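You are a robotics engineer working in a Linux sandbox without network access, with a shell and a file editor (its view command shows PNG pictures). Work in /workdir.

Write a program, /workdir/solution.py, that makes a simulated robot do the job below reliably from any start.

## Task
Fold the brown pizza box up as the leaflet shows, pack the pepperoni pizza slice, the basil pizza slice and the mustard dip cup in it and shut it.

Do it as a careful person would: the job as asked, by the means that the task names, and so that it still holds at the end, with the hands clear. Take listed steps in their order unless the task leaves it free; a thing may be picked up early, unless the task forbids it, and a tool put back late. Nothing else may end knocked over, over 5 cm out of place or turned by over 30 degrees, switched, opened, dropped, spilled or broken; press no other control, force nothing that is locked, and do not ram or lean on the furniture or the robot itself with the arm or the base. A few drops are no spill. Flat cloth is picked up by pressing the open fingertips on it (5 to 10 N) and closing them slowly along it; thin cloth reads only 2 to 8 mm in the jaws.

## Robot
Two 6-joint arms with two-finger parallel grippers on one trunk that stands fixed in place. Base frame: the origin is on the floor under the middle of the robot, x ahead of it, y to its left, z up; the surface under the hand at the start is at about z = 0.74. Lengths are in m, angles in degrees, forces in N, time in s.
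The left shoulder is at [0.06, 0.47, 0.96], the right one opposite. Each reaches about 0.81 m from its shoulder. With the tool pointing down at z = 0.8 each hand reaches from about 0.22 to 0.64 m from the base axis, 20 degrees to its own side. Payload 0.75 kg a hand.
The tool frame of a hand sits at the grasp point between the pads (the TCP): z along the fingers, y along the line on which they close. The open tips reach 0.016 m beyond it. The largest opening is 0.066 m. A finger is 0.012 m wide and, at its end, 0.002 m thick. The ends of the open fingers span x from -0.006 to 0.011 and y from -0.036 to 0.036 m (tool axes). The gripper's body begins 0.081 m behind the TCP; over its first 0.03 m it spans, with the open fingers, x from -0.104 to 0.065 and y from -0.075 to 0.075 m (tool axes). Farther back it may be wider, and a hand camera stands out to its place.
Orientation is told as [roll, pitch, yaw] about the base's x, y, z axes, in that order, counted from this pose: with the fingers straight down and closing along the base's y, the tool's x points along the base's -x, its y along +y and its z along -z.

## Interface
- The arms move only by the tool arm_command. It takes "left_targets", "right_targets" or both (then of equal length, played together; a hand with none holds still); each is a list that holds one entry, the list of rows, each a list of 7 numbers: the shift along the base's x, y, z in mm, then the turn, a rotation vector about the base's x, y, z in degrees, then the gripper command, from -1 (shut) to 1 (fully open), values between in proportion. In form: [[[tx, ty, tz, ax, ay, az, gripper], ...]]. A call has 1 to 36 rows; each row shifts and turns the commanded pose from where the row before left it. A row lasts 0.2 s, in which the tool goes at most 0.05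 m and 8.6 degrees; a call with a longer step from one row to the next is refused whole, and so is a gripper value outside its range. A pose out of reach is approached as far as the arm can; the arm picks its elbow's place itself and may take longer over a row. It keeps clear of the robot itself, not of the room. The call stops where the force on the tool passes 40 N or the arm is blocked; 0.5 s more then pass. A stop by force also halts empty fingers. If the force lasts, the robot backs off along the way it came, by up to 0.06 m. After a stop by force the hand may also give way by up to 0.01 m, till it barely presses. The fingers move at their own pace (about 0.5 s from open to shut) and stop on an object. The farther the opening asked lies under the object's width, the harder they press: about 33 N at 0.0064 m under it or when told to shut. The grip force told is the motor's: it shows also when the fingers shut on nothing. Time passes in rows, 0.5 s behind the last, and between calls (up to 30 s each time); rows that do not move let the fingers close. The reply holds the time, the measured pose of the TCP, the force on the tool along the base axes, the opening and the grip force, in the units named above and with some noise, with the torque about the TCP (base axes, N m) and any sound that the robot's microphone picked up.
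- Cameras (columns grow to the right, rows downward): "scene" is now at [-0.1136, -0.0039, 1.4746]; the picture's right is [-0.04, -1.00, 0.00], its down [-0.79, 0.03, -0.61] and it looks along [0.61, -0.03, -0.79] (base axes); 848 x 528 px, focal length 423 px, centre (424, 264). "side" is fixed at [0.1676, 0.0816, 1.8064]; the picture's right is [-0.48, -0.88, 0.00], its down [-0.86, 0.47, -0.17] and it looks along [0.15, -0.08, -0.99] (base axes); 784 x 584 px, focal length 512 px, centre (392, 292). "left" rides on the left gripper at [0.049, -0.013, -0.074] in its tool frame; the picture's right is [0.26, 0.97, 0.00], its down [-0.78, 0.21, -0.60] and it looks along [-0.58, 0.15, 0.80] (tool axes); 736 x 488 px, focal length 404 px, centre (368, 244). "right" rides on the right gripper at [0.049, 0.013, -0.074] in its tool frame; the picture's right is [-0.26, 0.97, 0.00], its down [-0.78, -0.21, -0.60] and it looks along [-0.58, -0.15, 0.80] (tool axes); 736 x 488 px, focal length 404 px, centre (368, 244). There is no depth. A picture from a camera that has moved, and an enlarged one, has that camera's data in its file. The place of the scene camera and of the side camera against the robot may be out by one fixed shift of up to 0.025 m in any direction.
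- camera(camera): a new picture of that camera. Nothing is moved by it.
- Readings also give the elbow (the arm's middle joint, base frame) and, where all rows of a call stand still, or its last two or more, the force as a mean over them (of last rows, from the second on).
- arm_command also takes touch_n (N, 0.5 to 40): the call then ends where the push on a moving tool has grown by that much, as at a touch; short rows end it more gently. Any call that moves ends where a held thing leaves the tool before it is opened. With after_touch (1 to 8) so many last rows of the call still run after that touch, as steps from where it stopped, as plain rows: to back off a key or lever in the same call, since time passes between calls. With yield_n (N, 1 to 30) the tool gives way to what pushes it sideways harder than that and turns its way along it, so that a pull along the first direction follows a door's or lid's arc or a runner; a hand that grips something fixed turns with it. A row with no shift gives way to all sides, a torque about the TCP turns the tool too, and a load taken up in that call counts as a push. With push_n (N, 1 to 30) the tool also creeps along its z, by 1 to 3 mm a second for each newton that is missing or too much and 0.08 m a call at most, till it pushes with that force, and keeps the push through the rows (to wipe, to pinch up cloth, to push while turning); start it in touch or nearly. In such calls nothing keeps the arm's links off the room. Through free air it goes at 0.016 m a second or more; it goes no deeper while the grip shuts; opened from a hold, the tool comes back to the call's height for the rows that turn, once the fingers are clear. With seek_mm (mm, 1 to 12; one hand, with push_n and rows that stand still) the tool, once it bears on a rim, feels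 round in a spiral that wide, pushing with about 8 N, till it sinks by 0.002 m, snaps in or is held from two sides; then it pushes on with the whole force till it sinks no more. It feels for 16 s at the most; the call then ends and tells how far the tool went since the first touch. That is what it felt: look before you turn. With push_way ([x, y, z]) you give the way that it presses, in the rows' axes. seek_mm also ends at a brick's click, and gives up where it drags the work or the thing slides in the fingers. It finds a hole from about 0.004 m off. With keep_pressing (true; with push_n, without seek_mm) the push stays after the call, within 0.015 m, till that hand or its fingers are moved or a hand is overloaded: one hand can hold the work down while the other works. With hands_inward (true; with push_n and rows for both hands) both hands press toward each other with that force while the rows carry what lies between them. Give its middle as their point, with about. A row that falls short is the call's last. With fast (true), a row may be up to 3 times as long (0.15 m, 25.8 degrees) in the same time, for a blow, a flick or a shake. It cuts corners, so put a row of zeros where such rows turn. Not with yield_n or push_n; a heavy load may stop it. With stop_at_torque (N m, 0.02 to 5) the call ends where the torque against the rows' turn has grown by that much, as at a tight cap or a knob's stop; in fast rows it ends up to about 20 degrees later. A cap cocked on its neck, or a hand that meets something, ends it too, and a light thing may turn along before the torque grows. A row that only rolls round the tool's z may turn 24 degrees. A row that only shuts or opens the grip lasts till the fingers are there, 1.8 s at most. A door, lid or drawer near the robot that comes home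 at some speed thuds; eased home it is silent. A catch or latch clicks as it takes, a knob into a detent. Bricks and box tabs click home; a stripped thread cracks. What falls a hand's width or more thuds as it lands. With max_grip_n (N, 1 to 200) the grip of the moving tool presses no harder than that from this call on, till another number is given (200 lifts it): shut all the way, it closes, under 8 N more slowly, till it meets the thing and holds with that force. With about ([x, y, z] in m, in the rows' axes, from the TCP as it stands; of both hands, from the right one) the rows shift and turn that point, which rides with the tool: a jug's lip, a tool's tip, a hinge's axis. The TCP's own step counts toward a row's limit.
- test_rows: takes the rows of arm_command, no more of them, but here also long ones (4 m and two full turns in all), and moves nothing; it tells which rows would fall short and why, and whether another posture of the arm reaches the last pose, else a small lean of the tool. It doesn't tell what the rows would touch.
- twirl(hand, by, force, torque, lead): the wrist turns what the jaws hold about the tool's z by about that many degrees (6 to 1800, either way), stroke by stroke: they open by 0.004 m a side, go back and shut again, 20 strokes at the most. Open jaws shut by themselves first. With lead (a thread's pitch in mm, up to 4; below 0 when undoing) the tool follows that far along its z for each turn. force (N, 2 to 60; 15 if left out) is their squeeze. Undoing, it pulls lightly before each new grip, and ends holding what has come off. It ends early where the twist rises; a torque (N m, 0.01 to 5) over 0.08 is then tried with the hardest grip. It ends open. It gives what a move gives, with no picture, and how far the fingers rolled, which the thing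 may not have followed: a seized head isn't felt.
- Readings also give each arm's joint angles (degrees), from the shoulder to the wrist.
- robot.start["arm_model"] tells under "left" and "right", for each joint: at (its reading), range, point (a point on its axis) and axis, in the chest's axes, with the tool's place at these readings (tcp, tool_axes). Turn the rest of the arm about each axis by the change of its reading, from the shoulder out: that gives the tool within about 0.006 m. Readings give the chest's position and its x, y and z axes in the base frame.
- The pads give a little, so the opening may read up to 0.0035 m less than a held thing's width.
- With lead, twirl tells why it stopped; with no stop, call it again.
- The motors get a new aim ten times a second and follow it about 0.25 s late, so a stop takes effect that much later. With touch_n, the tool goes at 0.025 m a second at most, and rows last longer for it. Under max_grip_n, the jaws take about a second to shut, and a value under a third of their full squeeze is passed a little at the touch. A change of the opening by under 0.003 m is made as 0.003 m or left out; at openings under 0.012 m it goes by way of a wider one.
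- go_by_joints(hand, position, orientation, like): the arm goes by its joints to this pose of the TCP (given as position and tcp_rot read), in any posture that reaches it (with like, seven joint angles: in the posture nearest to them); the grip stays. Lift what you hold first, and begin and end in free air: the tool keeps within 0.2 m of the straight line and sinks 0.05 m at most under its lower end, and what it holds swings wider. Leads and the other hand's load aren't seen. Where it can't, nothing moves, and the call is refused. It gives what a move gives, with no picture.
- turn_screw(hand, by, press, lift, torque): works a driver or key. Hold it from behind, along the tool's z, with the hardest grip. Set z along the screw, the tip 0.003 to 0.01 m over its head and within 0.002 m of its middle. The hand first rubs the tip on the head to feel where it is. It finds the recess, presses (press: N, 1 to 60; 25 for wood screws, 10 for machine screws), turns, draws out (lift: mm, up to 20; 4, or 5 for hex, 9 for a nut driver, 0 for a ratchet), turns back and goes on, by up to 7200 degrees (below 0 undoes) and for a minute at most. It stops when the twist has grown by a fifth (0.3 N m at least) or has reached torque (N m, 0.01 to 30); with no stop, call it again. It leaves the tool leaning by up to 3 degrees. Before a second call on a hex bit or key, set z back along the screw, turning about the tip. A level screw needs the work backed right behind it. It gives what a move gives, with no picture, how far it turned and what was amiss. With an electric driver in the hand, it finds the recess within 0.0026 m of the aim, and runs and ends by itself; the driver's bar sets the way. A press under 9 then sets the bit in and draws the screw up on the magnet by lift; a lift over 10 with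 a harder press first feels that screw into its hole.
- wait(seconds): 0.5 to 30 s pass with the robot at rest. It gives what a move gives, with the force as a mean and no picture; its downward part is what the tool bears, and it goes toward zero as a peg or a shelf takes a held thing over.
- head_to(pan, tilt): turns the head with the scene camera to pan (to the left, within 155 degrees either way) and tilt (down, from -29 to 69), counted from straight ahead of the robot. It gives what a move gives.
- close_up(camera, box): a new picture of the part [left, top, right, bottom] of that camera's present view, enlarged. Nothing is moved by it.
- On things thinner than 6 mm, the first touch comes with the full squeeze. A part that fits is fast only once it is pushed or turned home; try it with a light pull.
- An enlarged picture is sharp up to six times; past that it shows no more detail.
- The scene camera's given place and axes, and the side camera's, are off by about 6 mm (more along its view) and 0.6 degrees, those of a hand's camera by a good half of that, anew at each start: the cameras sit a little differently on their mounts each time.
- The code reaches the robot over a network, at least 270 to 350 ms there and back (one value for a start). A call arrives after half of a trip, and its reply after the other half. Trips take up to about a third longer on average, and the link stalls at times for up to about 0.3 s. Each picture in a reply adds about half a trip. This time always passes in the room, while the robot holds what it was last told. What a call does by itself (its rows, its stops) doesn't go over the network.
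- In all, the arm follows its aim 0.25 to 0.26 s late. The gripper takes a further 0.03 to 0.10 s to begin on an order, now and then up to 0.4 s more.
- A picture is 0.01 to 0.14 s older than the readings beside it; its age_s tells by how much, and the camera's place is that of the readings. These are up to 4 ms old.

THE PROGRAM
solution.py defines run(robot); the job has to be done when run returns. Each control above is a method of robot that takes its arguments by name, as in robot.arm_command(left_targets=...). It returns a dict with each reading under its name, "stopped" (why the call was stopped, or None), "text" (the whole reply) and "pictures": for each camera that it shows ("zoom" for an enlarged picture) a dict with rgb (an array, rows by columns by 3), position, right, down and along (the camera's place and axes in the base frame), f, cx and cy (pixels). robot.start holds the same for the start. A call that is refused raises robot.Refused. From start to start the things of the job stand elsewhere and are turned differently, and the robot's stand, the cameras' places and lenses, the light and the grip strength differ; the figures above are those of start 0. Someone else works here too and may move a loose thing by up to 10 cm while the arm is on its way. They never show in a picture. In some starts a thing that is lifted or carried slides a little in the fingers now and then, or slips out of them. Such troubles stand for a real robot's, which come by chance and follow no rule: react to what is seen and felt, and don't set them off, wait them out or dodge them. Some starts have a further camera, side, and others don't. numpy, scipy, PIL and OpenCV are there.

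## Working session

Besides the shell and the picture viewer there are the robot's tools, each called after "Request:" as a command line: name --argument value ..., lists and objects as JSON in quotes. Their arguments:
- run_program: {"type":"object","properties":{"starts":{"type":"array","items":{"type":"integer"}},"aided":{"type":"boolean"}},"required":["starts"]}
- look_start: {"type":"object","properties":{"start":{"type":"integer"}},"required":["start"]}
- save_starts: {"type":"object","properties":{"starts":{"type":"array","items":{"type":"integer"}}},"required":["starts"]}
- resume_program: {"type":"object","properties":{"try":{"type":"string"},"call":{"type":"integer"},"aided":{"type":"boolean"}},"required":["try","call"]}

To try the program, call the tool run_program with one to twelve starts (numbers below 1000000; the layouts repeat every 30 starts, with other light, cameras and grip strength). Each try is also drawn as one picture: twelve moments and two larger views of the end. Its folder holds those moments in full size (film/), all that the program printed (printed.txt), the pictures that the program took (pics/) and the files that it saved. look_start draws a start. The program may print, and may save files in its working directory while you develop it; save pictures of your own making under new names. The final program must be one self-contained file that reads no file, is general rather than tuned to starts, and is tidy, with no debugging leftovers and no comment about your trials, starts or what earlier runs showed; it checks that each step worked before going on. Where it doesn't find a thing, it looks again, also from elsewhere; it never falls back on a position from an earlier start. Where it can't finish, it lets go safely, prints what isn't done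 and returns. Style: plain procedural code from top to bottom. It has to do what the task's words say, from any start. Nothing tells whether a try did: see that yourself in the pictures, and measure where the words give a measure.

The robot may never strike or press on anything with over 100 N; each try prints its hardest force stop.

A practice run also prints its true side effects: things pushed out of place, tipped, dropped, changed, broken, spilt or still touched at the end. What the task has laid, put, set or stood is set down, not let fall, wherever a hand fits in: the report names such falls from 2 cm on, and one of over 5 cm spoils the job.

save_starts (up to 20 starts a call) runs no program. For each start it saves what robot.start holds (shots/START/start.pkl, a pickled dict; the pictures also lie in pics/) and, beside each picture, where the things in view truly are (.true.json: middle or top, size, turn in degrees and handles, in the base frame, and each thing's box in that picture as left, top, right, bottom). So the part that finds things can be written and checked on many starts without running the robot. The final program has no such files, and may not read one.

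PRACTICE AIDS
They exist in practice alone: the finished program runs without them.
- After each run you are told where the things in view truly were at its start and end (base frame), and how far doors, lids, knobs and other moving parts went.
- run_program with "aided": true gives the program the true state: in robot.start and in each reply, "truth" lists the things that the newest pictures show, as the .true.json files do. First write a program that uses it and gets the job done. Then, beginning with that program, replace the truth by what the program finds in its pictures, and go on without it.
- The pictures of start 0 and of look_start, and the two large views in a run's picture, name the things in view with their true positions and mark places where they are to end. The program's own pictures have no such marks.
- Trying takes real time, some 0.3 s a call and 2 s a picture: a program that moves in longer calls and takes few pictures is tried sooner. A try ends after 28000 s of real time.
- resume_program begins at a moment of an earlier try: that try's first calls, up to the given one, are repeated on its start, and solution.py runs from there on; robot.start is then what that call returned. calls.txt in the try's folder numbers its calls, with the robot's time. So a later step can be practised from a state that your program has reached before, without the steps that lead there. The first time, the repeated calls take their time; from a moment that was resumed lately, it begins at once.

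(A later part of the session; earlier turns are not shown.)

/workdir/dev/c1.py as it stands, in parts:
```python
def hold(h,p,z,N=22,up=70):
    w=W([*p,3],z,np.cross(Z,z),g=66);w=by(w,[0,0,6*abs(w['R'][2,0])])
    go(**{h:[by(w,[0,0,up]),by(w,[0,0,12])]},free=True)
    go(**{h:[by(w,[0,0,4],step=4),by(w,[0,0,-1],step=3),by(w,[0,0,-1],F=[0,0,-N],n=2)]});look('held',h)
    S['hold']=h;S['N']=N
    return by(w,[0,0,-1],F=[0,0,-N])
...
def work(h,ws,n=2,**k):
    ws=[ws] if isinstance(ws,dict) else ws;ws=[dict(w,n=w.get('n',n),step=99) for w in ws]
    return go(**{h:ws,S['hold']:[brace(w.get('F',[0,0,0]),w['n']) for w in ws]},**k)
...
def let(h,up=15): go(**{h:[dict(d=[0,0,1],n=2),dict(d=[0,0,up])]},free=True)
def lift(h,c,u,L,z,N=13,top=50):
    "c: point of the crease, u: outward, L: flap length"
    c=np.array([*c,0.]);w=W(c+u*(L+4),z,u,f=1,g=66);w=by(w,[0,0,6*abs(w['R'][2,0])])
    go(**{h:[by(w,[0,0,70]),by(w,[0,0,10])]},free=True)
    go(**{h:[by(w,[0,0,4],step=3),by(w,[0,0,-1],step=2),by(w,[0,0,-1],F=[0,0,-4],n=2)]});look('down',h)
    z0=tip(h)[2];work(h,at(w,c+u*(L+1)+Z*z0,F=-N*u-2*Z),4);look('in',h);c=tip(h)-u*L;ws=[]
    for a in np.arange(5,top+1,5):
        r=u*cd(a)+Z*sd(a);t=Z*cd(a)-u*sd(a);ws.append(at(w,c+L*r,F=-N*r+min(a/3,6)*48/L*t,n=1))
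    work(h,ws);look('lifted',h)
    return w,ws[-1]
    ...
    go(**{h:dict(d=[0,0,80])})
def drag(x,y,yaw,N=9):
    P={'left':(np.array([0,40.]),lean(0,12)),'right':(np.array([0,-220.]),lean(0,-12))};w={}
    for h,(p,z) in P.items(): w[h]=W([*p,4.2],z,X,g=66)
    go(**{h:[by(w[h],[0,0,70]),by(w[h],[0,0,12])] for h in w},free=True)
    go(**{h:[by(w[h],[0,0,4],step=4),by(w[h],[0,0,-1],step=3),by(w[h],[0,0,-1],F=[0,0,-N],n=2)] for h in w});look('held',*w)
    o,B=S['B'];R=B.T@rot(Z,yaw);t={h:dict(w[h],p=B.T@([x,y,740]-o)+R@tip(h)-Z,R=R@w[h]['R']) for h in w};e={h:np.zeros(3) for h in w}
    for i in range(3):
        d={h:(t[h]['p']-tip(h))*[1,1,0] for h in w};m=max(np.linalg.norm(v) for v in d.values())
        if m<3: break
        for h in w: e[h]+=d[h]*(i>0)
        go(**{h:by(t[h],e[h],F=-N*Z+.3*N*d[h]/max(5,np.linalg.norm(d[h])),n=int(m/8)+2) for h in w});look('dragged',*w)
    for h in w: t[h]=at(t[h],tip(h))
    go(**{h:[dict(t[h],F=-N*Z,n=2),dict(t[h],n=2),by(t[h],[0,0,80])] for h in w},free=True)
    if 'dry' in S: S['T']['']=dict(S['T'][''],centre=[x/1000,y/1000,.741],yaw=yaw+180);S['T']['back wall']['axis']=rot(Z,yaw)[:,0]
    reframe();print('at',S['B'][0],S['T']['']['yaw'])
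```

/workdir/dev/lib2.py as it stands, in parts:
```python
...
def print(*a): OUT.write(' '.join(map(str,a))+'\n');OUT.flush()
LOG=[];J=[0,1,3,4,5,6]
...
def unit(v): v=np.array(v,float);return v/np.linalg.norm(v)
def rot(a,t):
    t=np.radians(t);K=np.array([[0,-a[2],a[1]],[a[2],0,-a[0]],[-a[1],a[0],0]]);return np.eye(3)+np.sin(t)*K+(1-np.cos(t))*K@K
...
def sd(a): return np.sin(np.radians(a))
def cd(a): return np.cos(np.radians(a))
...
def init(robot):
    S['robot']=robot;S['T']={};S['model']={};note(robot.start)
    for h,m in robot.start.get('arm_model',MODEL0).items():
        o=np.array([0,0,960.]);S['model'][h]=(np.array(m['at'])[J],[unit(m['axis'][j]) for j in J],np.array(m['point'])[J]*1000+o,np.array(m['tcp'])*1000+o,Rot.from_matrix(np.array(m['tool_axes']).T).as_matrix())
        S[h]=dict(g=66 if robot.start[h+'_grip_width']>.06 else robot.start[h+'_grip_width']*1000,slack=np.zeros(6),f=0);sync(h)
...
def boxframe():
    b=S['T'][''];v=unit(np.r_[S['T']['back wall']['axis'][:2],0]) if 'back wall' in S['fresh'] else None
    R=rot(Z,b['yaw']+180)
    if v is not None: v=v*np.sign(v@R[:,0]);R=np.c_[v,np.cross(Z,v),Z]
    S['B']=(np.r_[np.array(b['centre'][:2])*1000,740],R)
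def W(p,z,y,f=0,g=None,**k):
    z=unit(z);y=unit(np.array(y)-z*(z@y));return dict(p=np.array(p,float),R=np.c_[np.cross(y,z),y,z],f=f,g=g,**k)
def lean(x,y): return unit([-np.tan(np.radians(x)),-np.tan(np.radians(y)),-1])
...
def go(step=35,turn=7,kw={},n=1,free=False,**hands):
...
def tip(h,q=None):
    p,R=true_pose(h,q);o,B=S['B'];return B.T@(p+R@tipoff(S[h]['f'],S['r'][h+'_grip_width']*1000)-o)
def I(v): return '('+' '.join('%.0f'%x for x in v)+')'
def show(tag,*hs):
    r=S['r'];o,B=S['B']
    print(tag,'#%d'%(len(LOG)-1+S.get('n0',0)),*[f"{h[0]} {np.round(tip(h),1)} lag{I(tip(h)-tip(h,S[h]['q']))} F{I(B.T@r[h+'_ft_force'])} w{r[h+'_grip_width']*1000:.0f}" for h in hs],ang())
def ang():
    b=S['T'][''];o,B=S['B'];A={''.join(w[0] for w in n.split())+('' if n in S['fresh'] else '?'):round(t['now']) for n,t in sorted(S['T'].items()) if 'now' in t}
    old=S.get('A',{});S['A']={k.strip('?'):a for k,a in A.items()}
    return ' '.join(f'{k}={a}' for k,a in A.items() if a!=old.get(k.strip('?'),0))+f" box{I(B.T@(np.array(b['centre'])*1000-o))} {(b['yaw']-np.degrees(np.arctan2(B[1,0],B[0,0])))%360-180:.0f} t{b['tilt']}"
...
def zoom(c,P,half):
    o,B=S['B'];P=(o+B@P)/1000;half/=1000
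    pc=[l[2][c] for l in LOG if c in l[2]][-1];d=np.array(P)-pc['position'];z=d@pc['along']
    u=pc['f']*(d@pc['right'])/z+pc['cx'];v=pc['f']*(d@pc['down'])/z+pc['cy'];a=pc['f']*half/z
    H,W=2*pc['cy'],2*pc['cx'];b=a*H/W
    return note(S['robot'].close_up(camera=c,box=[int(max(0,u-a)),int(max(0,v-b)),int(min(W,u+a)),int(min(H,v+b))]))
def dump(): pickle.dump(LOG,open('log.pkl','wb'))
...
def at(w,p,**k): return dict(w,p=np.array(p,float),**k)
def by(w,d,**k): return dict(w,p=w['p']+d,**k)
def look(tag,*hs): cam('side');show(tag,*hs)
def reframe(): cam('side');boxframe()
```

```bash
cd /workdir; python3 - <<'E'
s=open('dev/c1.py').read()
a=s.index('def lift');b=s.index('def drag')
s=s[:a]+'''def engage(h,c,u,L,z,N,up=25):
    w=W(c+u*(L+4),z,u,f=1,g=66);w=by(w,[0,0,6*abs(w['R'][2,0])])
    go(**{h:[by(w,[0,0,up]),by(w,[0,0,8])]},free=True)
    work(h,[by(w,[0,0,4],n=1),by(w,[0,0,-1]),by(w,[0,0,-1],F=[0,0,-2],n=1)])
    w=at(w,c+u*(L+1)+Z*tip(h)[2]);work(h,[dict(w,F=-6*u-Z),dict(w,F=-N*u-4*Z)]);show('in',h)
    return at(w,tip(h))
def prise(h,c,u,L,z,N=11,top=24,up=70):
    w=engage(h,c,u,L,z,N,up);c=w['p']-u*L
    def arc(a,N): r=u*cd(a)+Z*sd(a);t=Z*cd(a)-u*sd(a);return at(w,c+L*r,F=-N*r+min(a/3,5)*48/L*t)
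    work(h,[arc(a,N) for a in [0,1]+list(range(3,top+1,3))]);look('prised',h)
    work(h,[dict(arc(top,0),F=[0,0,0]),by(arc(top,0),u*12,F=[0,0,0])],3);look('free',h)
def side(h,sx,y,z,tops):
    u=sx*X;c=np.array([sx*94,y,0.]);prise(h,c,u,48,z)
    w=engage(h,c,u,48,z,7);c=c+Z*1.5;zz=w['R'][:,2]
    def arc(a,k=1):
        r=u*cd(a)+Z*sd(a);t=Z*cd(a)-u*sd(a);m=np.interp(a,[70,85],[0,1]);o=np.interp(a,[50,80],[4,8]);f=min(15,90-a)
        return at(w,c+(48-o*m)*r-1.5*t+o*(1-m)*zz,F=k*np.interp(a,[5,15,60,130],[7,8,9,11])*(Z*sd(f)-u*cd(f)))
    work(h,[arc(a) for a in range(6,46,4)],1);look('45',h)
    work(h,[arc(a) for a in range(50,76,5)],1);look('75',h)
    for a in tops:
        work(h,[arc(b) for b in np.linspace(80,a,6)],1);look(a,h)
        work(h,[arc(b,k) for b,k in ((a-15,.7),(a-30,.3),(a-50,0))],2);look('rest',h)
    go(**{h:dict(d=[0,0,80])})
'''+s[b:]
s=s.replace("range(3):\n        d={h","range(1):\n        d={h").replace(".3*N*d[h]",".5*N*d[h]")
open('dev/c1.py','w').write(s)
E
cat > dev/e7.py <<'E'
def run(robot):
    init(robot);reframe()
    go(right=W([-40,-150,150],lean(0,-20),X),left=W([0,200,150],lean(0,20),X),free=True)
    w=hold('right',[0,-25],lean(0,-29),22);reframe()
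    side('left',-1,50,lean(-12,8),(90,105,120,130,140))
    zoom('scene',[0,0,0],200)
    dump()
E
cat dev/lib2.py dev/c1.py dev/e7.py > solution.py; python3 dev/dry.py | sort | uniq | tail
```

```text
42 calls 296 rows
HIT call 37 gap 21 row 6 low 742 (-64 50 28) (-0 -25 5)
HIT call 39 gap 21 row 0 low 742 (-95 50 42) (-0 -25 5)
left [ 21.5   6.2  86.  -17.1  22.1  33.8] [ 62.   28.8 119.2  20.5  88.7 157.5]
right [49.1 17.7 74.  -0.  34.5 61.5] [ 61.8  50.5  99.1  29.   78.9 136.1]
```

Request:
run_program --starts '[0]' --aided true

```text
start 0: the program ran to its end; ended at 61 s after 42 calls; force stops 0; side effects: pizza box is still touched; picture: runs/018_start0/film.png
truly, at the start (base frame, m): brown pizza box middle [0.387, 0.065, 0.741], turned 176.0 degrees; pepperoni pizza slice middle [0.351, 0.388, 0.75], turned -86.0 degrees; brown pizza box inside top [0.386, 0.063, 0.743], turned 176.0 degrees; basil pizza slice middle [0.444, 0.413, 0.75], turned 85.0 degrees; mustard dip cup middle [0.506, -0.392, 0.754], turned 157.0 degrees; brown pizza box right back ear middle [0.259, -0.049, 0.741], turned to 0.0 degrees (shut 90.0, open 0.0); brown pizza box back wall middle [0.377, -0.058, 0.741], turned to -0.0 degrees (shut 90.0, open 0.0); brown pizza box right lid wing middle [0.26, -0.171, 0.741], turned to 0.0 degrees (shut 90.0, open 0.0); brown pizza box right side middle [0.269, 0.074, 0.741], turned to 0.0 degrees (shut 90.0, open 0.0); brown pizza box lid middle [0.368, -0.176, 0.741], turned to 0.0 degrees (shut 90.0, open 0.0); brown pizza box left back ear middle [0.495, -0.067, 0.741], turned to 0.0 degrees (shut 90.0, open 0.0); brown pizza box inner wall middle [0.4, 0.242, 0.741], turned to 0.0 degrees (shut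 90.0, open 0.0); brown pizza box wall top middle [0.398, 0.215, 0.741], turned to -0.0 degrees (shut 90.0, open 0.0); brown pizza box front wall middle [0.396, 0.188, 0.741], turned to -0.0 degrees (shut 90.0, open 0.0); brown pizza box left lid wing middle [0.476, -0.188, 0.741], turned to 0.0 degrees (shut 90.0, open 0.0); brown pizza box lid flap middle [0.359, -0.289, 0.741], turned to 0.0 degrees (shut 90.0, open 0.0)
truly, at the end (base frame, m): brown pizza box middle [0.389, 0.064, 0.741], turned 175.0 degrees; pepperoni pizza slice middle [0.351, 0.388, 0.75], turned -86.0 degrees; brown pizza box inside top [0.389, 0.062, 0.743], turned 175.0 degrees; basil pizza slice middle [0.444, 0.413, 0.75], turned 85.0 degrees; mustard dip cup middle [0.506, -0.392, 0.754], turned 157.0 degrees; brown pizza box back wall middle [0.377, -0.059, 0.741], turned to 0.0 degrees (shut 90.0, open 0.0); brown pizza box right side middle [0.284, 0.074, 0.763], turned to 61.4 degrees (shut 90.0, open 0.0); brown pizza box left side middle [0.506, 0.053, 0.742], turned to 0.0 degrees (shut 90.0, open 0.0); brown pizza box right back ear middle [0.272, -0.048, 0.763], turned to 0.0 degrees (shut 90.0, open 0.0); brown pizza box right front ear middle [0.296, 0.198, 0.763], turned to 0.0 degrees (shut 90.0, open 0.0); brown pizza box left back ear middle [0.495, -0.069, 0.742], turned to 0.0 degrees (shut 90.0, open 0.0); brown pizza box front wall middle [0.4, 0.187, 0.742], turned to 0.0 degrees (shut 90.0, open 0.0); brown pizza box wall top middle [0.403, 0.214, 0.742], turned to -0.0 degrees (shut 90.0, open 0.0); brown pizza box left front ear middle [0.518, 0.177, 0.742], turned to 0.0 degrees (shut 90.0, open 0.0); brown pizza box inner wall middle [0.406, 0.241, 0.742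], turned to -0.0 degrees (shut 90.0, open 0.0); brown pizza box lid middle [0.366, -0.176, 0.741], turned to -0.0 degrees (shut 90.0, open 0.0)
truly, parts that move: brown pizza box right back ear turns from 90 (shut) to 0 (open) degrees: 0 at the start, 0 to 0 on the way, 0 at the end; brown pizza box back wall turns from 90 (shut) to 0 (open) degrees: -0 at the start, -0 to -0 on the way, 0 at the end; brown pizza box right lid wing turns from 90 (shut) to 0 (open) degrees: 0 at the start, 0 to 0 on the way, 0 at the end; brown pizza box right side turns from 90 (shut) to 0 (open) degrees: 0 at the start, 0 to 116.9 on the way, 61.4 at the end; brown pizza box lid turns from 90 (shut) to 0 (open) degrees: 0 at the start, 0 to 0 on the way, -0 at the end; brown pizza box left back ear turns from 90 (shut) to 0 (open) degrees: 0 at the start, 0 to 0 on the way, 0 at the end; brown pizza box inner wall turns from 90 (shut) to 0 (open) degrees: 0 at the start, 0 to 0 on the way, -0 at the end; brown pizza box wall top turns from 90 (shut) to 0 (open) degrees: -0 at the start, -0 to -0 on the way, -0 at the end
```

```bash
cd /workdir; ./o
```

```text
held #5 r [  2.1 -22.5   4.2] lag(2 3 -1) F(-1 -0 23) w66  box(0 0 1) 1 t0
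in #9 l [-141.6   48.5    0.2] lag(1 -2 -0) F(-15 3 9) w66  box(0 0 1) -0 t0
prised #11 l [-137.1   49.    17.1] lag(0 1 -3) F(-13 2 -5) w66 rs=20 box(2 -1 1) -0 t0
free #13 l [-148.    47.8   19.4] lag(1 -1 -0) F(3 -3 -2) w66 rs=5 box(2 -1 1) -0 t0
in #16 l [-139.2   51.1    0.4] lag(4 1 0) F(-10 3 6) w66 rs=4 box(2 -1 1) -0 t0
45 #18 l [-127.3   50.9   30.2] lag(3 1 2) F(-10 4 -2) w66 rs=43 box(2 -1 1) -0 t0
75 #20 l [-91.9  49.6  45.6] lag(14 0 5) F(-7 2 0) w66 rs=92 box(2 -1 1) -0 t0
90 #22 l [-81.9  50.1  45.4] lag(14 0 4) F(-7 1 -0) w66 rs=104 box(2 -1 1) -0 t0
rest #24 l [-130.1   49.3   26.9] lag(1 -0 -0) F(1 -1 2) w66 rs=55 box(2 -1 1) -0 t0
105 #26 l [-72.9  52.8  41.9] lag(12 3 1) F(-7 1 1) w66 rs=117 box(2 -1 1) -0 t0
rest #28 l [-119.6   49.2   36.6] lag(2 -0 1) F(2 -2 -2) w66 rs=62 box(2 -1 1) -0 t0
120 #30 l [-55.2  62.3  37.4] lag(20 12 1) F(-2 2 1) w66 rs=63 box(2 -1 1) -0 t0
rest #32 l [-108.3   48.3   39.5] lag(2 -1 -0) F(2 -3 -2) w66 rs=62 box(2 -1 1) -0 t0
130 #34 l [-50.6  61.   31.5] lag(19 11 -2) F(-2 2 1) w66 rs=61 box(2 -1 1) -0 t0
rest #36 l [-100.4   48.9   40.7] lag(2 -1 0) F(3 -2 -2) w66  box(2 -1 1) -0 t0
140 #38 l [-50.1  61.   24.1] lag(14 11 -4) F(-2 3 2) w66  box(2 -1 1) -0 t0
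rest #40 l [-93.7  49.3  41.4] lag(2 -1 -0) F(3 -3 -2) w66  box(2 -1 1) -0 t0
```

```bash
cd /workdir; python3 - <<'E'
s=open('dev/c1.py').read()
s=s.replace("o=np.interp(a,[50,80],[4,8])","o=np.interp(a,[50,80,130],[4,10,12])").replace("[7,8,9,11]","[7,7,5.5,5.5]")
s=s.replace("""        work(h,[arc(b) for b in np.linspace(80,a,6)],1);look(a,h)
        work(h,[arc(b,k) for b,k in ((a-15,.7),(a-30,.3),(a-50,0))],2);look('rest',h)""","""        work(h,[arc(b) for b in np.linspace(80,a,10)],1);look(a,h)
        work(h,[arc(b,k) for b,k in zip(np.linspace(a,65,8),np.linspace(1,0,8))],1);look('rest',h)""")
open('dev/c1.py','w').write(s)
E
sed -i 's/(90,105,120,130,140)/(135,150,160,170,178)/; s/\[0,-25\],lean(0,-29)/[15,-30],lean(0,-29)/; s/-1,50,/-1,55,/' dev/e7.py
cat dev/lib2.py dev/c1.py dev/e7.py > solution.py; python3 dev/dry.py | sort | uniq | tail
```

```text
42 calls 354 rows
left [ 21.5   6.2  86.  -17.1  21.6  33.8] [ 61.5  32.1 120.2  20.5  88.7 157.2]
right [49.1 17.7 72.4 -0.  35.9 61.5] [ 61.8  51.3  99.1  29.2  78.9 136.1]
```

Request:
run_program --starts '[0]' --aided true

```text
start 0: the program ran to its end; ended at 67 s after 42 calls; force stops 0; side effects: pizza box is still touched; picture: runs/019_start0/film.png
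truly, at the start (base frame, m): brown pizza box middle [0.387, 0.065, 0.741], turned 176.0 degrees; pepperoni pizza slice middle [0.351, 0.388, 0.75], turned -86.0 degrees; brown pizza box inside top [0.386, 0.063, 0.743], turned 176.0 degrees; basil pizza slice middle [0.444, 0.413, 0.75], turned 85.0 degrees; mustard dip cup middle [0.506, -0.392, 0.754], turned 157.0 degrees; brown pizza box right back ear middle [0.259, -0.049, 0.741], turned to 0.0 degrees (shut 90.0, open 0.0); brown pizza box back wall middle [0.377, -0.058, 0.741], turned to -0.0 degrees (shut 90.0, open 0.0); brown pizza box right lid wing middle [0.26, -0.171, 0.741], turned to 0.0 degrees (shut 90.0, open 0.0); brown pizza box right side middle [0.269, 0.074, 0.741], turned to 0.0 degrees (shut 90.0, open 0.0); brown pizza box lid middle [0.368, -0.176, 0.741], turned to 0.0 degrees (shut 90.0, open 0.0); brown pizza box left back ear middle [0.495, -0.067, 0.741], turned to 0.0 degrees (shut 90.0, open 0.0); brown pizza box inner wall middle [0.4, 0.242, 0.741], turned to 0.0 degrees (shut 90.0, open 0.0); brown pizza box wall top middle [0.398, 0.215, 0.741], turned to -0.0 degrees (shut 90.0, open 0.0); brown pizza box front wall middle [0.396, 0.188, 0.741], turned to -0.0 degrees (shut 90.0, open 0.0); brown pizza box left lid wing middle [0.476, -0.188, 0.741], turned to 0.0 degrees (shut 90.0, open 0.0); brown pizza box lid flap middle [0.359, -0.289, 0.741], turned to 0.0 degrees (shut 90.0, open 0.0)
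truly, at the end (base frame, m): brown pizza box middle [0.389, 0.064, 0.741], turned 175.0 degrees; pepperoni pizza slice middle [0.351, 0.388, 0.75], turned -86.0 degrees; brown pizza box inside top [0.389, 0.062, 0.743], turned 175.0 degrees; basil pizza slice middle [0.444, 0.413, 0.75], turned 85.0 degrees; mustard dip cup middle [0.506, -0.392, 0.754], turned 157.0 degrees; brown pizza box back wall middle [0.378, -0.059, 0.741], turned to 0.0 degrees (shut 90.0, open 0.0); brown pizza box left side middle [0.507, 0.053, 0.742], turned to 0.0 degrees (shut 90.0, open 0.0); brown pizza box right side middle [0.297, 0.072, 0.766], turned to 93.7 degrees (shut 90.0, open 0.0); brown pizza box right front ear middle [0.288, 0.191, 0.767], turned to -41.6 degrees (shut 90.0, open 0.0); brown pizza box left back ear middle [0.496, -0.069, 0.742], turned to 0.0 degrees (shut 90.0, open 0.0); brown pizza box right back ear middle [0.269, -0.042, 0.767], turned to -41.6 degrees (shut 90.0, open 0.0); brown pizza box front wall middle [0.4, 0.186, 0.742], turned to 0.0 degrees (shut 90.0, open 0.0); brown pizza box wall top middle [0.403, 0.214, 0.742], turned to -0.0 degrees (shut 90.0, open 0.0); brown pizza box left front ear middle [0.518, 0.177, 0.742], turned to 0.0 degrees (shut 90.0, open 0.0); brown pizza box inner wall middle [0.405, 0.24, 0.742], turned to -0.0 degrees (shut 90.0, open 0.0); brown pizza box lid middle [0.367, -0.177, 0.742], turned to -0.0 degrees (shut 90.0, open 0.0)
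truly, parts that move: brown pizza box right back ear turns from 90 (shut) to 0 (open) degrees: 0 at the start, -78.9 to 0 on the way, -41.6 at the end; brown pizza box back wall turns from 90 (shut) to 0 (open) degrees: -0 at the start, -0 to -0 on the way, 0 at the end; brown pizza box right lid wing turns from 90 (shut) to 0 (open) degrees: 0 at the start, 0 to 0 on the way, 0 at the end; brown pizza box right side turns from 90 (shut) to 0 (open) degrees: 0 at the start, 0 to 161.9 on the way, 93.7 at the end; brown pizza box lid turns from 90 (shut) to 0 (open) degrees: 0 at the start, 0 to 0 on the way, -0 at the end; brown pizza box left back ear turns from 90 (shut) to 0 (open) degrees: 0 at the start, 0 to 0 on the way, 0 at the end; brown pizza box inner wall turns from 90 (shut) to 0 (open) degrees: 0 at the start, 0 to 0 on the way, -0 at the end; brown pizza box wall top turns from 90 (shut) to 0 (open) degrees: -0 at the start, -0 to -0 on the way, -0 at the end
```

```bash
cd /workdir; ./o
```

```text
held #5 r [ 16.9 -27.1   4.3] lag(2 3 -1) F(0 1 21) w66  box(0 0 1) 1 t0
in #9 l [-141.9   52.4    0.4] lag(1 -3 0) F(-13 2 3) w66  box(0 0 1) -0 t0
prised #11 l [-137.    53.3   16.7] lag(1 1 -3) F(-14 2 -4) w66 rs=20 box(2 -1 1) -0 t0
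free #13 l [-148.4   51.8   19.9] lag(1 -1 -0) F(2 -3 -2) w66 rs=5 box(2 -1 1) -0 t0
in #16 l [-139.2   54.9    0.3] lag(4 -0 0) F(-10 3 6) w66 rs=4 box(2 -1 1) -0 t0
45 #18 l [-128.6   54.6   28.4] lag(1 0 -0) F(-6 1 -4) w66 rs=41 box(2 -1 1) -0 t0
75 #20 l [-101.8   52.5   41.7] lag(4 -2 3) F(-7 3 2) w66 rs=79 box(2 -1 1) -0 t0
135 #22 l [-63.7  51.8  31. ] lag(6 -3 3) F(-4 1 7) w66 rbe=-1 rfe=-1 rs=135 box(2 -1 1) -0 t0
rest #24 l [-113.    55.    38.1] lag(1 1 1) F(2 -3 -2) w66 rs=71 box(2 -1 1) -0 t0
150 #26 l [-58.8  54.7  26.7] lag(5 -0 6) F(-7 6 18) w66 rbe=-22 rfe=-22 rs=145 box(2 -1 1) -0 t0
rest #28 l [-112.5   54.7   38. ] lag(2 1 0) F(2 -2 -2) w66 rbe=-10 rfe=-10 rs=79 box(2 -1 1) -0 t0
160 #30 l [-57.2  56.   23.2] lag(4 1 8) F(-11 10 26) w66 rbe=-44 rfe=-44 rs=152 box(2 -1 1) -0 t0
rest #32 l [-112.4   53.3   38.2] lag(2 -1 1) F(3 -3 -2) w66 rbe=-31 rfe=-31 rs=86 box(2 -1 1) -0 t0
170 #34 l [-53.5  55.3  15.8] lag(5 0 7) F(-7 7 22) w66 rbe=-78 rfe=-78 rs=161 box(2 -1 1) -0 t0
rest #36 l [-112.7   53.9   36.7] lag(2 -0 -1) F(3 -3 -1) w66 rbe=-39 rfe=-39 rs=91 box(2 -1 1) -0 t0
178 #38 l [-53.   56.9  15.3] lag(5 2 11) F(-12 14 32) w66 rbe=-79 rfe=-79 rs=162 box(2 -1 1) -0 t0
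rest #40 l [-113.1   54.5   36.9] lag(1 1 -1) F(2 -3 -2) w66 rbe=-42 rfe=-42 rs=94 box(2 -1 1) -0 t0
```

```bash
cd /workdir; python3 - <<'E'
s=open('dev/c1.py').read()
a=s.index("    for a in tops:");b=s.index('def drag')
s=s[:a]+'''    work(h,[arc(b) for b in np.linspace(80,135,8)]+[dict(arc(tops),F=arc(tops)['F']*3,n=3)],1);look(tops,h)
    work(h,[arc(135)]+[arc(b,k) for b,k in zip(np.linspace(130,65,6),np.linspace(1,0,6))],1);look('rest',h)
    go(**{h:dict(d=[0,0,80])})
def fake(x,y,yaw):
    if 'dry' in S: S['T']['']=dict(S['T'][''],centre=[x/1000,y/1000,.741],yaw=yaw+180);S['T']['back wall']['axis']=rot(Z,yaw)[:,0]
def slide(x,y):
    h=S['hold'];o,B=S['B'];d=B.T@([x,y,740]-o)
    go(**{h:[dict(F=[0,0,-7],n=2),dict(d=d,F=3.5*unit(d)-7*Z,step=10),dict(F=[0,0,-7],n=2),dict(F=[0,0,-S['N']],n=2)]})
    fake(x,y,np.degrees(np.arctan2(B[1,0],B[0,0])));reframe();print('at',S['B'][0]);show('slid',h)
def ear(h,sx,sy,z,gap=12):
    H=np.array([sx*97,sy*95.5,0]);w=W(H,z,sx*X,f=-1)
    def arc(a,F=0):
        e=sy*Y*cd(a)-sx*X*sd(a);n=sx*X*cd(a)+sy*Y*sd(a);p=H+32*e+(1.5+5*abs(cd(a))+13.5*abs(sd(a)))*n+sx*5*X+20*w['R'][:,2]+46*Z
        return at(w,p,g=max(0,(H-p)[0]*sx+np.interp(a,[120,160],[10,3])),F=-F*n)
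    go(**{h:[by(arc(-60),[0,0,70]),arc(-60)]},free=True)
    work(h,[arc(a,1.2*(a>-40)) for a in range(-50,91,10)],1);look('90',h)
    work(h,[arc(a,1.2) for a in range(100,131,10)]+[arc(a,.6) for a in (140,150,160)],1);look('160',h)
    e=arc(165);work(h,at(e,[H[0]-sx*(gap-1),*e['p'][1:]],g=gap),3);look('pinch',h)
    work(h,[arc(a) for a in (150,130,110,90,70)],2);look('rest',h)
    go(**{h:dict(d=[0,0,70])})
'''+s[b:]
open('dev/c1.py','w').write(s)
E
cat > dev/e7.py <<'E'
def run(robot):
    init(robot);reframe()
    go(right=W([-40,-150,150],lean(0,-20),X),left=W([0,200,150],lean(0,20),X),free=True)
    w=hold('right',[10,-30],lean(0,-29),22);reframe()
    side('left',-1,55,lean(-12,8),150)
    go(left=dict(d=[60,70,20]));slide(345,70)
    side('left',1,60,lean(12,12),150)
    slide(385,70);print('=== sides',len(LOG)-1)
    ear('left',1,1,lean(0,12),14)
    ear('left',-1,1,lean(0,8),10)
    let('right',90);go(right=dict(d=[0,-130,20]))
    hold('left',[0,30],lean(0,25),15,90);reframe()
    ear('right',1,-1,lean(0,-12),12)
    ear('right',-1,-1,lean(0,-8),12)
    let('left',90);go(left=dict(d=[0,130,40]),right=dict(d=[0,-130,40]));look('end');zoom('scene',[0,0,0],200);print('=== ears',len(LOG)-1)
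    dump()
E
cat dev/lib2.py dev/c1.py dev/e7.py > solution.py; python3 dev/dry.py | sort | uniq | tail
```

```text
99 calls 756 rows
left [ 21.5   6.2  40.7 -17.1  21.6  33.8] [ 61.5  63.5 126.   34.8  88.7 157.2]
right [39.3  5.5 23.2 -0.  30.3 61.5] [ 66.7  67.1 117.3  33.2  84.7 160.9]
```

Request:
run_program --starts '[0]' --aided true

```text
start 0: the program ran to its end; ended at 158 s after 99 calls; force stops 0; side effects: none; picture: runs/020_start0/film.png
truly, at the start (base frame, m): brown pizza box middle [0.387, 0.065, 0.741], turned 176.0 degrees; pepperoni pizza slice middle [0.351, 0.388, 0.75], turned -86.0 degrees; brown pizza box inside top [0.386, 0.063, 0.743], turned 176.0 degrees; basil pizza slice middle [0.444, 0.413, 0.75], turned 85.0 degrees; mustard dip cup middle [0.506, -0.392, 0.754], turned 157.0 degrees; brown pizza box right back ear middle [0.259, -0.049, 0.741], turned to 0.0 degrees (shut 90.0, open 0.0); brown pizza box back wall middle [0.377, -0.058, 0.741], turned to -0.0 degrees (shut 90.0, open 0.0); brown pizza box right lid wing middle [0.26, -0.171, 0.741], turned to 0.0 degrees (shut 90.0, open 0.0); brown pizza box right side middle [0.269, 0.074, 0.741], turned to 0.0 degrees (shut 90.0, open 0.0); brown pizza box lid middle [0.368, -0.176, 0.741], turned to 0.0 degrees (shut 90.0, open 0.0); brown pizza box left back ear middle [0.495, -0.067, 0.741], turned to 0.0 degrees (shut 90.0, open 0.0); brown pizza box inner wall middle [0.4, 0.242, 0.741], turned to 0.0 degrees (shut 90.0, open 0.0); brown pizza box wall top middle [0.398, 0.215, 0.741], turned to -0.0 degrees (shut 90.0, open 0.0); brown pizza box front wall middle [0.396, 0.188, 0.741], turned to -0.0 degrees (shut 90.0, open 0.0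); brown pizza box left lid wing middle [0.476, -0.188, 0.741], turned to 0.0 degrees (shut 90.0, open 0.0); brown pizza box lid flap middle [0.359, -0.289, 0.741], turned to 0.0 degrees (shut 90.0, open 0.0)
truly, at the end (base frame, m): brown pizza box middle [0.378, 0.073, 0.742], turned 177.0 degrees; pepperoni pizza slice middle [0.351, 0.388, 0.75], turned -86.0 degrees; brown pizza box inside top [0.378, 0.071, 0.743], turned 177.0 degrees; basil pizza slice middle [0.444, 0.413, 0.75], turned 85.0 degrees; mustard dip cup middle [0.506, -0.392, 0.754], turned 157.0 degrees; brown pizza box inner wall middle [0.387, 0.25, 0.742], turned to -0.0 degrees (shut 90.0, open 0.0); brown pizza box wall top middle [0.386, 0.224, 0.742], turned to -0.0 degrees (shut 90.0, open 0.0); brown pizza box right lid wing middle [0.258, -0.166, 0.742], turned to 0.0 degrees (shut 90.0, open 0.0); brown pizza box front wall middle [0.384, 0.196, 0.742], turned to 0.0 degrees (shut 90.0, open 0.0); brown pizza box lid middle [0.366, -0.168, 0.742], turned to -0.0 degrees (shut 90.0, open 0.0); brown pizza box right front ear middle [0.266, 0.204, 0.742], turned to 0.0 degrees (shut 90.0, open 0.0); brown pizza box left front ear middle [0.502, 0.192, 0.742], turned to 0.0 degrees (shut 90.0, open 0.0); brown pizza box right back ear middle [0.254, -0.044, 0.742], turned to 0.1 degrees (shut 90.0, open 0.0); brown pizza box lid flap middle [0.361, -0.281, 0.741], turned to 0.0 degrees (shut 90.0, open 0.0); brown pizza box back wall middle [0.372, -0.05, 0.742], turned to 0.0 degrees (shut 90.0, open 0.0); brown pizza box left lid wing middle [0.474, -0.176, 0.742], turned to 0.0 degrees (shut 90.0, open 0.0)
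truly, parts that move: brown pizza box right back ear turns from 90 (shut) to 0 (open) degrees: 0 at the start, 0 to 0.1 on the way, 0.1 at the end; brown pizza box back wall turns from 90 (shut) to 0 (open) degrees: -0 at the start, -0 to -0 on the way, 0 at the end; brown pizza box right lid wing turns from 90 (shut) to 0 (open) degrees: 0 at the start, 0 to 0 on the way, 0 at the end; brown pizza box right side turns from 90 (shut) to 0 (open) degrees: 0 at the start, 0 to 0 on the way, 0 at the end; brown pizza box lid turns from 90 (shut) to 0 (open) degrees: 0 at the start, 0 to 0 on the way, -0 at the end; brown pizza box left back ear turns from 90 (shut) to 0 (open) degrees: 0 at the start, 0 to 0 on the way, 0 at the end; brown pizza box inner wall turns from 90 (shut) to 0 (open) degrees: 0 at the start, 0 to 0 on the way, -0 at the end; brown pizza box wall top turns from 90 (shut) to 0 (open) degrees: -0 at the start, -0 to -0 on the way, -0 at the end
```

```bash
cd /workdir; ./o
```

```text
held #5 r [ 12.7 -27.4   4.3] lag(3 3 -1) F(-1 0 22) w66  box(0 0 1) 1 t0
in #9 l [-141.7   53.4    0.5] lag(1 -2 0) F(-14 4 7) w66  box(0 0 1) -0 t0
prised #11 l [-109.5   58.5   26.9] lag(28 5 7) F(-1 -0 -2) w66  box(1 -1 1) -0 t0
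free #13 l [-149.8   51.7   19.9] lag(-0 -2 -0) F(2 -3 -2) w66  box(1 -1 1) -0 t0
in #16 l [-140.    54.5    0.4] lag(3 -0 -0) F(-8 2 4) w66  box(1 -1 1) -0 t0
45 #18 l [-114.6   55.    34.2] lag(15 1 6) F(-0 -0 -3) w66  box(1 -1 1) -0 t0
75 #20 l [-91.7  56.1  43.4] lag(14 2 5) F(-3 2 1) w66  box(1 -1 1) -0 t0
150 #22 l [-50.   70.4  11.6] lag(14 15 -9) F(-2 2 1) w66  box(1 -1 1) -0 t0
rest #24 l [-113.    53.    38.5] lag(1 -1 1) F(2 -3 -2) w66  box(1 -1 1) -0 t0
at [352.  69. 740.]
slid #28 r [  2.9 -28.8   4.2] lag(-0 1 -1) F(3 7 17) w66  box(0 0 1) 1 t0
in #31 l [138.8  59.5   1.7] lag(-4 -0 -0) F(15 -3 3) w66  box(-3 -1 1) 2 t0
prised #33 l [99.5 36.9 10.6] lag(-35 -23 -11) F(5 -5 -2) w66  box(-4 -1 1) 3 t0
free #35 l [147.4  58.5  23.6] lag(1 -1 2) F(-5 4 1) w66  box(-4 -1 1) 3 t0
in #38 l [140.   58.1   2. ] lag(-3 -2 0) F(9 -2 4) w66  box(-4 -1 1) 3 t0
45 #40 l [114.5  46.3  23.3] lag(-15 -13 -5) F(6 -5 -2) w66  box(-4 -1 1) 3 t0
75 #42 l [92.5 48.  33.9] lag(-13 -11 -5) F(5 -3 -2) w66  box(-4 -1 1) 3 t0
150 #44 l [34.5 54.2  5.8] lag(-29 -6 -15) F(0 0 2) w66  box(-4 -1 1) 3 t0
rest #46 l [115.5  58.6  37.9] lag(1 0 0) F(-3 3 1) w66  box(-4 -1 1) 3 t0
at [378.  74. 740.]
slid #49 r [  9.5 -30.6   4.4] lag(0 3 -0) F(-1 -1 22) w66  box(0 0 1) -0 t0
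=== sides 49
90 #52 l [ 68.  100.8  27.5] lag(-2 -6 1) F(-4 3 0) w37  box(0 0 1) -0 t0
160 #54 l [81.4 64.7 27.5] lag(0 -0 1) F(-4 3 0) w19  box(0 0 1) -0 t0
pinch #56 l [84.6 63.1 27.4] lag(0 0 1) F(-4 3 0) w14  box(0 0 1) -0 t0
rest #58 l [ 76.1 115.6  24.1] lag(-1 -2 -2) F(4 -2 -1) w30  box(0 0 1) -0 t0
90 #62 l [-69.3 104.5  26.6] lag(1 -3 0) F(-2 1 1) w37  box(0 0 1) -0 t0
160 #64 l [-80.2  64.2  25.7] lag(1 -2 -1) F(-2 2 3) w19  box(0 0 1) -0 t0
pinch #66 l [-85.5  63.1  25.5] lag(3 -1 -1) F(1 -1 -0) w10  box(0 0 1) -0 t0
rest #68 l [-77.  116.3  25.9] lag(0 -2 -0) F(2 -3 -2) w30  box(0 0 1) -0 t0
held #74 l [ 2.2 29.2  5. ] lag(2 -1 0) F(-5 4 22) w66  box(0 -1 1) -0 t0
REACH right 0 [ 41.2  69.7  26.4   8.9  76.6 133.9] [137.6 -93.8  26.4]
90 #78 r [  67.4 -102.5   28.7] lag(-3 4 2) F(-4 -4 1) w37  box(0 0 1) -0 t0
160 #80 r [ 83.7 -66.3  28.8] lag(3 -1 2) F(-5 -5 1) w19  box(0 0 1) -0 t0
pinch #82 r [ 87.  -62.8  28.7] lag(1 0 2) F(-5 -7 0) w12  box(0 0 1) -0 t0
rest #84 r [  76.7 -116.9   23.5] lag(-1 0 -3) F(4 6 -2) w30  box(0 0 1) -0 t0
90 #88 r [ -69.8 -105.1   26.9] lag(0 3 1) F(-2 -4 1) w37  box(0 0 1) -0 t0
160 #90 r [-82.2 -65.3  26.2] lag(-1 1 0) F(-2 -5 0) w19  box(0 0 1) -0 t0
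pinch #92 r [-85.  -63.9  26.5] lag(1 0 0) F(-2 -4 1) w12  box(0 0 1) -0 t0
rest #94 r [ -76.9 -118.3   24.2] lag(0 0 -2) F(2 4 -2) w30  box(0 0 1) -0 t0
end #98  box(0 0 2) -0 t0
=== ears 99
```

```bash
cd /workdir; cat > dev/e8.py <<'E'
def trial(h,sx,y,z,N,mode):
    boxframe()
    u=sx*X;L=48;c=np.array([sx*94,y,0.]);w=W(c+u*(L+4),z,u,f=1,g=66);w=by(w,[0,0,6*abs(w['R'][2,0])])
    go(**{h:[by(w,[0,0,15]),by(w,[0,0,8])]},free=True)
    work(h,[by(w,[0,0,4],n=1),by(w,[0,0,-1]),by(w,[0,0,-1],F=[0,0,-2],n=1)])
    w=at(w,c+u*(L+1)+Z*tip(h)[2])
    if mode=='A': work(h,[dict(w,F=-6*u-Z),dict(w,F=-N*u-4*Z)])
    if mode=='B': work(h,[dict(w,F=-6*u-Z),dict(w,F=-N*u),dict(w,F=-N*u+Z)])
    a=tip(h);Fa=S['r'][h+'_ft_force'];c=tip(h)-u*L
    def arc(a,N): r=u*cd(a)+Z*sd(a);t=Z*cd(a)-u*sd(a);return at(w,c+L*r,F=-N*r+min(a/3,5)*48/L*t)
    work(h,[arc(a,N) for a in (0,1,3,6)]);b=tip(h);Fb=S['r'][h+'_ft_force'];ab=S['T']['right side']['now']
    work(h,[arc(a,N) for a in (9,12)]);c2=tip(h)
    print(mode,I(z*100),N,'in',a,I(Fa),'6:',b,I(Fb),ab,'12:',c2,I(S['r'][h+'_ft_force']),S['T']['right side']['now'],ang()[-20:])
    work(h,[dict(arc(12,0),F=[0,0,0])])
def run(robot):
    init(robot);reframe()
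    go(right=W([-40,-150,150],lean(0,-20),X),left=W([0,200,150],lean(0,20),X),free=True)
    w=hold('right',[0,-25],lean(0,-27),24)
    go(left=W([-146,50,70],lean(-12,8),X,f=-1));reframe()
    for i in range(5):
        for z,N,m in ((lean(-12,8),11,'A'),(lean(-12,8),11,'B'),(lean(-12,0),11,'A'),(lean(-6,3),11,'A')):
            trial('left',-1,50,z,N,m)
    dump()
E
cat dev/lib2.py dev/c1.py dev/e8.py > solution.py; python3 dev/dry.py | sort | uniq | tail -4
```

```text
127 calls 1001 rows
left [ 21.5   6.2  86.  -21.4  22.1  33.8] [ 63.9  29.8 118.7  20.5  88.7 161.8]
right [49.1 17.7 71.9 -0.  36.9 61.5] [ 61.8  51.1  99.1  25.1  78.9 136.1]
```

Request:
run_program --starts '[0]' --aided true

```text
start 0: the program ran to its end; ended at 212 s after 127 calls; force stops 0; side effects: pizza box is still touched; picture: runs/021_start0/film.png
truly, at the start (base frame, m): brown pizza box middle [0.387, 0.065, 0.741], turned 176.0 degrees; pepperoni pizza slice middle [0.351, 0.388, 0.75], turned -86.0 degrees; brown pizza box inside top [0.386, 0.063, 0.743], turned 176.0 degrees; basil pizza slice middle [0.444, 0.413, 0.75], turned 85.0 degrees; mustard dip cup middle [0.506, -0.392, 0.754], turned 157.0 degrees; brown pizza box right back ear middle [0.259, -0.049, 0.741], turned to 0.0 degrees (shut 90.0, open 0.0); brown pizza box back wall middle [0.377, -0.058, 0.741], turned to -0.0 degrees (shut 90.0, open 0.0); brown pizza box right lid wing middle [0.26, -0.171, 0.741], turned to 0.0 degrees (shut 90.0, open 0.0); brown pizza box right side middle [0.269, 0.074, 0.741], turned to 0.0 degrees (shut 90.0, open 0.0); brown pizza box lid middle [0.368, -0.176, 0.741], turned to 0.0 degrees (shut 90.0, open 0.0); brown pizza box left back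 ear middle [0.495, -0.067, 0.741], turned to 0.0 degrees (shut 90.0, open 0.0); brown pizza box inner wall middle [0.4, 0.242, 0.741], turned to 0.0 degrees (shut 90.0, open 0.0); brown pizza box wall top middle [0.398, 0.215, 0.741], turned to -0.0 degrees (shut 90.0, open 0.0); brown pizza box front wall middle [0.396, 0.188, 0.741], turned to -0.0 degrees (shut 90.0, open 0.0); brown pizza box left lid wing middle [0.476, -0.188, 0.741], turned to 0.0 degrees (shut 90.0, open 0.0); brown pizza box lid flap middle [0.359, -0.289, 0.741], turned to 0.0 degrees (shut 90.0, open 0.0)
truly, at the end (base frame, m): brown pizza box middle [0.401, 0.059, 0.741], turned 171.0 degrees; pepperoni pizza slice middle [0.351, 0.388, 0.75], turned -86.0 degrees; brown pizza box inside top [0.4, 0.057, 0.743], turned 171.0 degrees; basil pizza slice middle [0.444, 0.413, 0.75], turned 85.0 degrees; mustard dip cup middle [0.506, -0.392, 0.754], turned 157.0 degrees; brown pizza box right side middle [0.284, 0.077, 0.742], turned to 0.2 degrees (shut 90.0, open 0.0); brown pizza box right front ear middle [0.303, 0.2, 0.742], turned to 0.0 degrees (shut 90.0, open 0.0); brown pizza box back wall middle [0.382, -0.063, 0.741], turned to 0.0 degrees (shut 90.0, open 0.0); brown pizza box left side middle [0.517, 0.041, 0.742], turned to 0.0 degrees (shut 90.0, open 0.0); brown pizza box front wall middle [0.419, 0.181, 0.742], turned to 0.0 degrees (shut 90.0, open 0.0); brown pizza box right back ear middle [0.265, -0.045, 0.742], turned to 0.1 degrees (shut 90.0, open 0.0); brown pizza box left back ear middle [0.499, -0.08, 0.742], turned to 0.0 degrees (shut 90.0, open 0.0); brown pizza box wall top middle [0.423, 0.208, 0.742], turned to -0.0 degrees (shut 90.0, open 0.0); brown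 pizza box inner wall middle [0.427, 0.234, 0.742], turned to -0.0 degrees (shut 90.0, open 0.0); brown pizza box left front ear middle [0.536, 0.165, 0.742], turned to 0.0 degrees (shut 90.0, open 0.0); brown pizza box lid middle [0.364, -0.18, 0.742], turned to -0.0 degrees (shut 90.0, open 0.0)
truly, parts that move: brown pizza box right back ear turns from 90 (shut) to 0 (open) degrees: 0 at the start, 0 to 0.1 on the way, 0.1 at the end; brown pizza box back wall turns from 90 (shut) to 0 (open) degrees: -0 at the start, -0 to -0 on the way, 0 at the end; brown pizza box right lid wing turns from 90 (shut) to 0 (open) degrees: 0 at the start, 0 to 0 on the way, 0 at the end; brown pizza box right side turns from 90 (shut) to 0 (open) degrees: 0 at the start, 0 to 11.9 on the way, 0.2 at the end; brown pizza box lid turns from 90 (shut) to 0 (open) degrees: 0 at the start, 0 to 0 on the way, -0 at the end; brown pizza box left back ear turns from 90 (shut) to 0 (open) degrees: 0 at the start, 0 to 0 on the way, 0 at the end; brown pizza box inner wall turns from 90 (shut) to 0 (open) degrees: 0 at the start, 0 to 0 on the way, -0 at the end; brown pizza box wall top turns from 90 (shut) to 0 (open) degrees: -0 at the start, -0 to -0 on the way, -0 at the end
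```

```bash
cd /workdir; ./o
```

```text
held #5 r [  2.3 -21.9   4.2] lag(2 3 -1) F(2 2 23) w66  box(0 0 1) 1 t0
A (21 -14 -97) 11 in [-142.5   48.1    0.6] (-12 2 1) 6: [-141.4   48.4    5.3] (-12 2 -6) 5.9 12: [-139.8   48.5    9.9] (-12 2 -5) 11.1 11 box(1 -1 1) -0 t0
B (21 -14 -97) 11 in [-141.9   50.1    1. ] (-14 6 1) 6: [-140.8   50.3    4.8] (-13 2 -5) 5.2 12: [-140.    50.2    9.8] (-13 2 -5) 11.2  box(1 -1 1) 0 t0
A (21 -0 -98) 11 in [-141.5   47.2    1.8] (-12 2 -1) 6: [-140.8   47.3    5.1] (-14 4 -3) 4.0 12: [-139.9   47.2    9.9] (-14 5 -4) 9.8 =10 box(0 0 1) -1 t0
A (10 -5 -99) 11 in [-141.6   49.     0.6] (-14 6 8) 6: [-141.4   48.9    4.1] (-13 3 -5) 4.3 12: [-140.7   48.8    8. ] (-13 4 -6) 9.0 =9 box(1 -1 1) -0 t0
A (21 -14 -97) 11 in [-142.1   50.3    0.4] (-14 6 7) 6: [-141.3   50.4    4.1] (-15 3 -4) 4.3 12: [-140.5   50.6    9.2] (-12 2 -5) 10.6 =11 box(1 0 1) -0 t0
B (21 -14 -97) 11 in [-142.    49.3    0.9] (-16 5 3) 6: [-141.5   49.2    5.6] (-12 2 -5) 6.2 12: [-140.9   49.4    9.8] (-11 3 -6) 11.4  box(0 0 1) -0 t0
A (21 -0 -98) 11 in [-141.4   47.9   -0. ] (-14 4 3) 6: [-140.9   48.1    3.5] (-14 3 -5) 4.5 12: [-140.1   47.8    7.8] (-14 4 -4) 9.7 =10 box(1 0 1) -0 t0
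A (10 -5 -99) 11 in [-142.1   48.9    0.4] (-13 7 8) 6: [-142.1   49.1    3.8] (-12 3 -4) 4.1 12: [-141.5   49.     8. ] (-13 3 -6) 9.3 rs=9 box(0 0 1) 0 t0
A (21 -14 -97) 11 in [-141.3   50.8    0.8] (-16 6 9) 6: [-141.2   51.     5.5] (-15 3 -4) 5.6 12: [-140.2   51.2    9.4] (-13 2 -6) 10.6 s=11 box(1 0 1) 0 t0
B (21 -14 -97) 11 in [-141.9   49.4    1.5] (-14 6 -0) 6: [-141.2   49.4    5.2] (-12 3 -5) 5.1 12: [-140.    49.6   10.7] (-13 2 -6) 11.9 12 box(0 -1 1) -1 t0
A (21 -0 -98) 11 in [-142.5   47.7    0.6] (-12 3 2) 6: [-141.6   47.8    3.6] (-14 5 -5) 4.6 12: [-140.9   47.7    9.2] (-13 4 -5) 11.3 =11 box(0 0 1) -1 t0
A (10 -5 -99) 11 in [-141.6   49.1    0.3] (-16 8 8) 6: [-141.3   49.2    3.1] (-13 3 -5) 3.7 12: [-141.1   49.     6.8] (-12 4 -5) 8.1 s=8 box(1 0 1) -0 t0
A (21 -14 -97) 11 in [-142.2   49.7    0.5] (-14 5 5) 6: [-141.8   49.9    4.4] (-12 4 -4) 4.8 12: [-140.1   50.1    8. ] (-13 3 -6) 9.3 =9 box(1 -1 1) -0 t0
B (21 -14 -97) 11 in [-141.3   50.5    0.9] (-15 7 5) 6: [-141.1   50.7    4.6] (-13 2 -5) 4.7 12: [-140.3   50.7    8.5] (-14 2 -5) 9.6 s=10 box(1 0 1) 0 t0
A (21 -0 -98) 11 in [-142.    47.6    0.2] (-15 3 5) 6: [-141.5   47.6    2.9] (-14 4 -5) 3.6 12: [-141.    47.6    7.5] (-14 4 -6) 9.4 s=9 box(0 0 1) -1 t0
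A (10 -5 -99) 11 in [-141.2   50.7    0.4] (-13 6 5) 6: [-141.    50.7    4.8] (-12 2 -5) 5.1 12: [-140.2   50.4    8.7] (-13 3 -5) 9.9 =10 box(1 0 1) -1 t0
A (21 -14 -97) 11 in [-141.6   50.8    0.3] (-14 4 4) 6: [-140.1   50.3    5.1] (-12 2 -5) 3.0 12: [-139.5   50.    10.5] (-12 2 -6) 9.7  box(1 -1 1) -1 t0
B (21 -14 -97) 11 in [-141.9   47.8    1.9] (-15 4 1) 6: [-141.4   48.1    5. ] (-14 4 -5) 5.2 12: [-140.5   48.1   10.1] (-13 4 -6) 11.4 s=11 box(0 0 1) 0 t0
A (21 -0 -98) 11 in [-141.4   47.3    0.9] (-13 4 1) 6: [-141.    47.3    4.6] (-13 5 -5) 5.0 12: [-109.8   54.3   21.2] (1 0 -2) -0.0 s=0 box(1 0 1) -1 t0
A (10 -5 -99) 11 in [-141.7   49.4    0.1] (-14 6 10) 6: [-141.7   49.4    2.8] (-12 3 -5) 3.3 12: [-141.1   49.1    6.8] (-13 3 -4) 8.2 s=8 box(1 0 1) -0 t0
```

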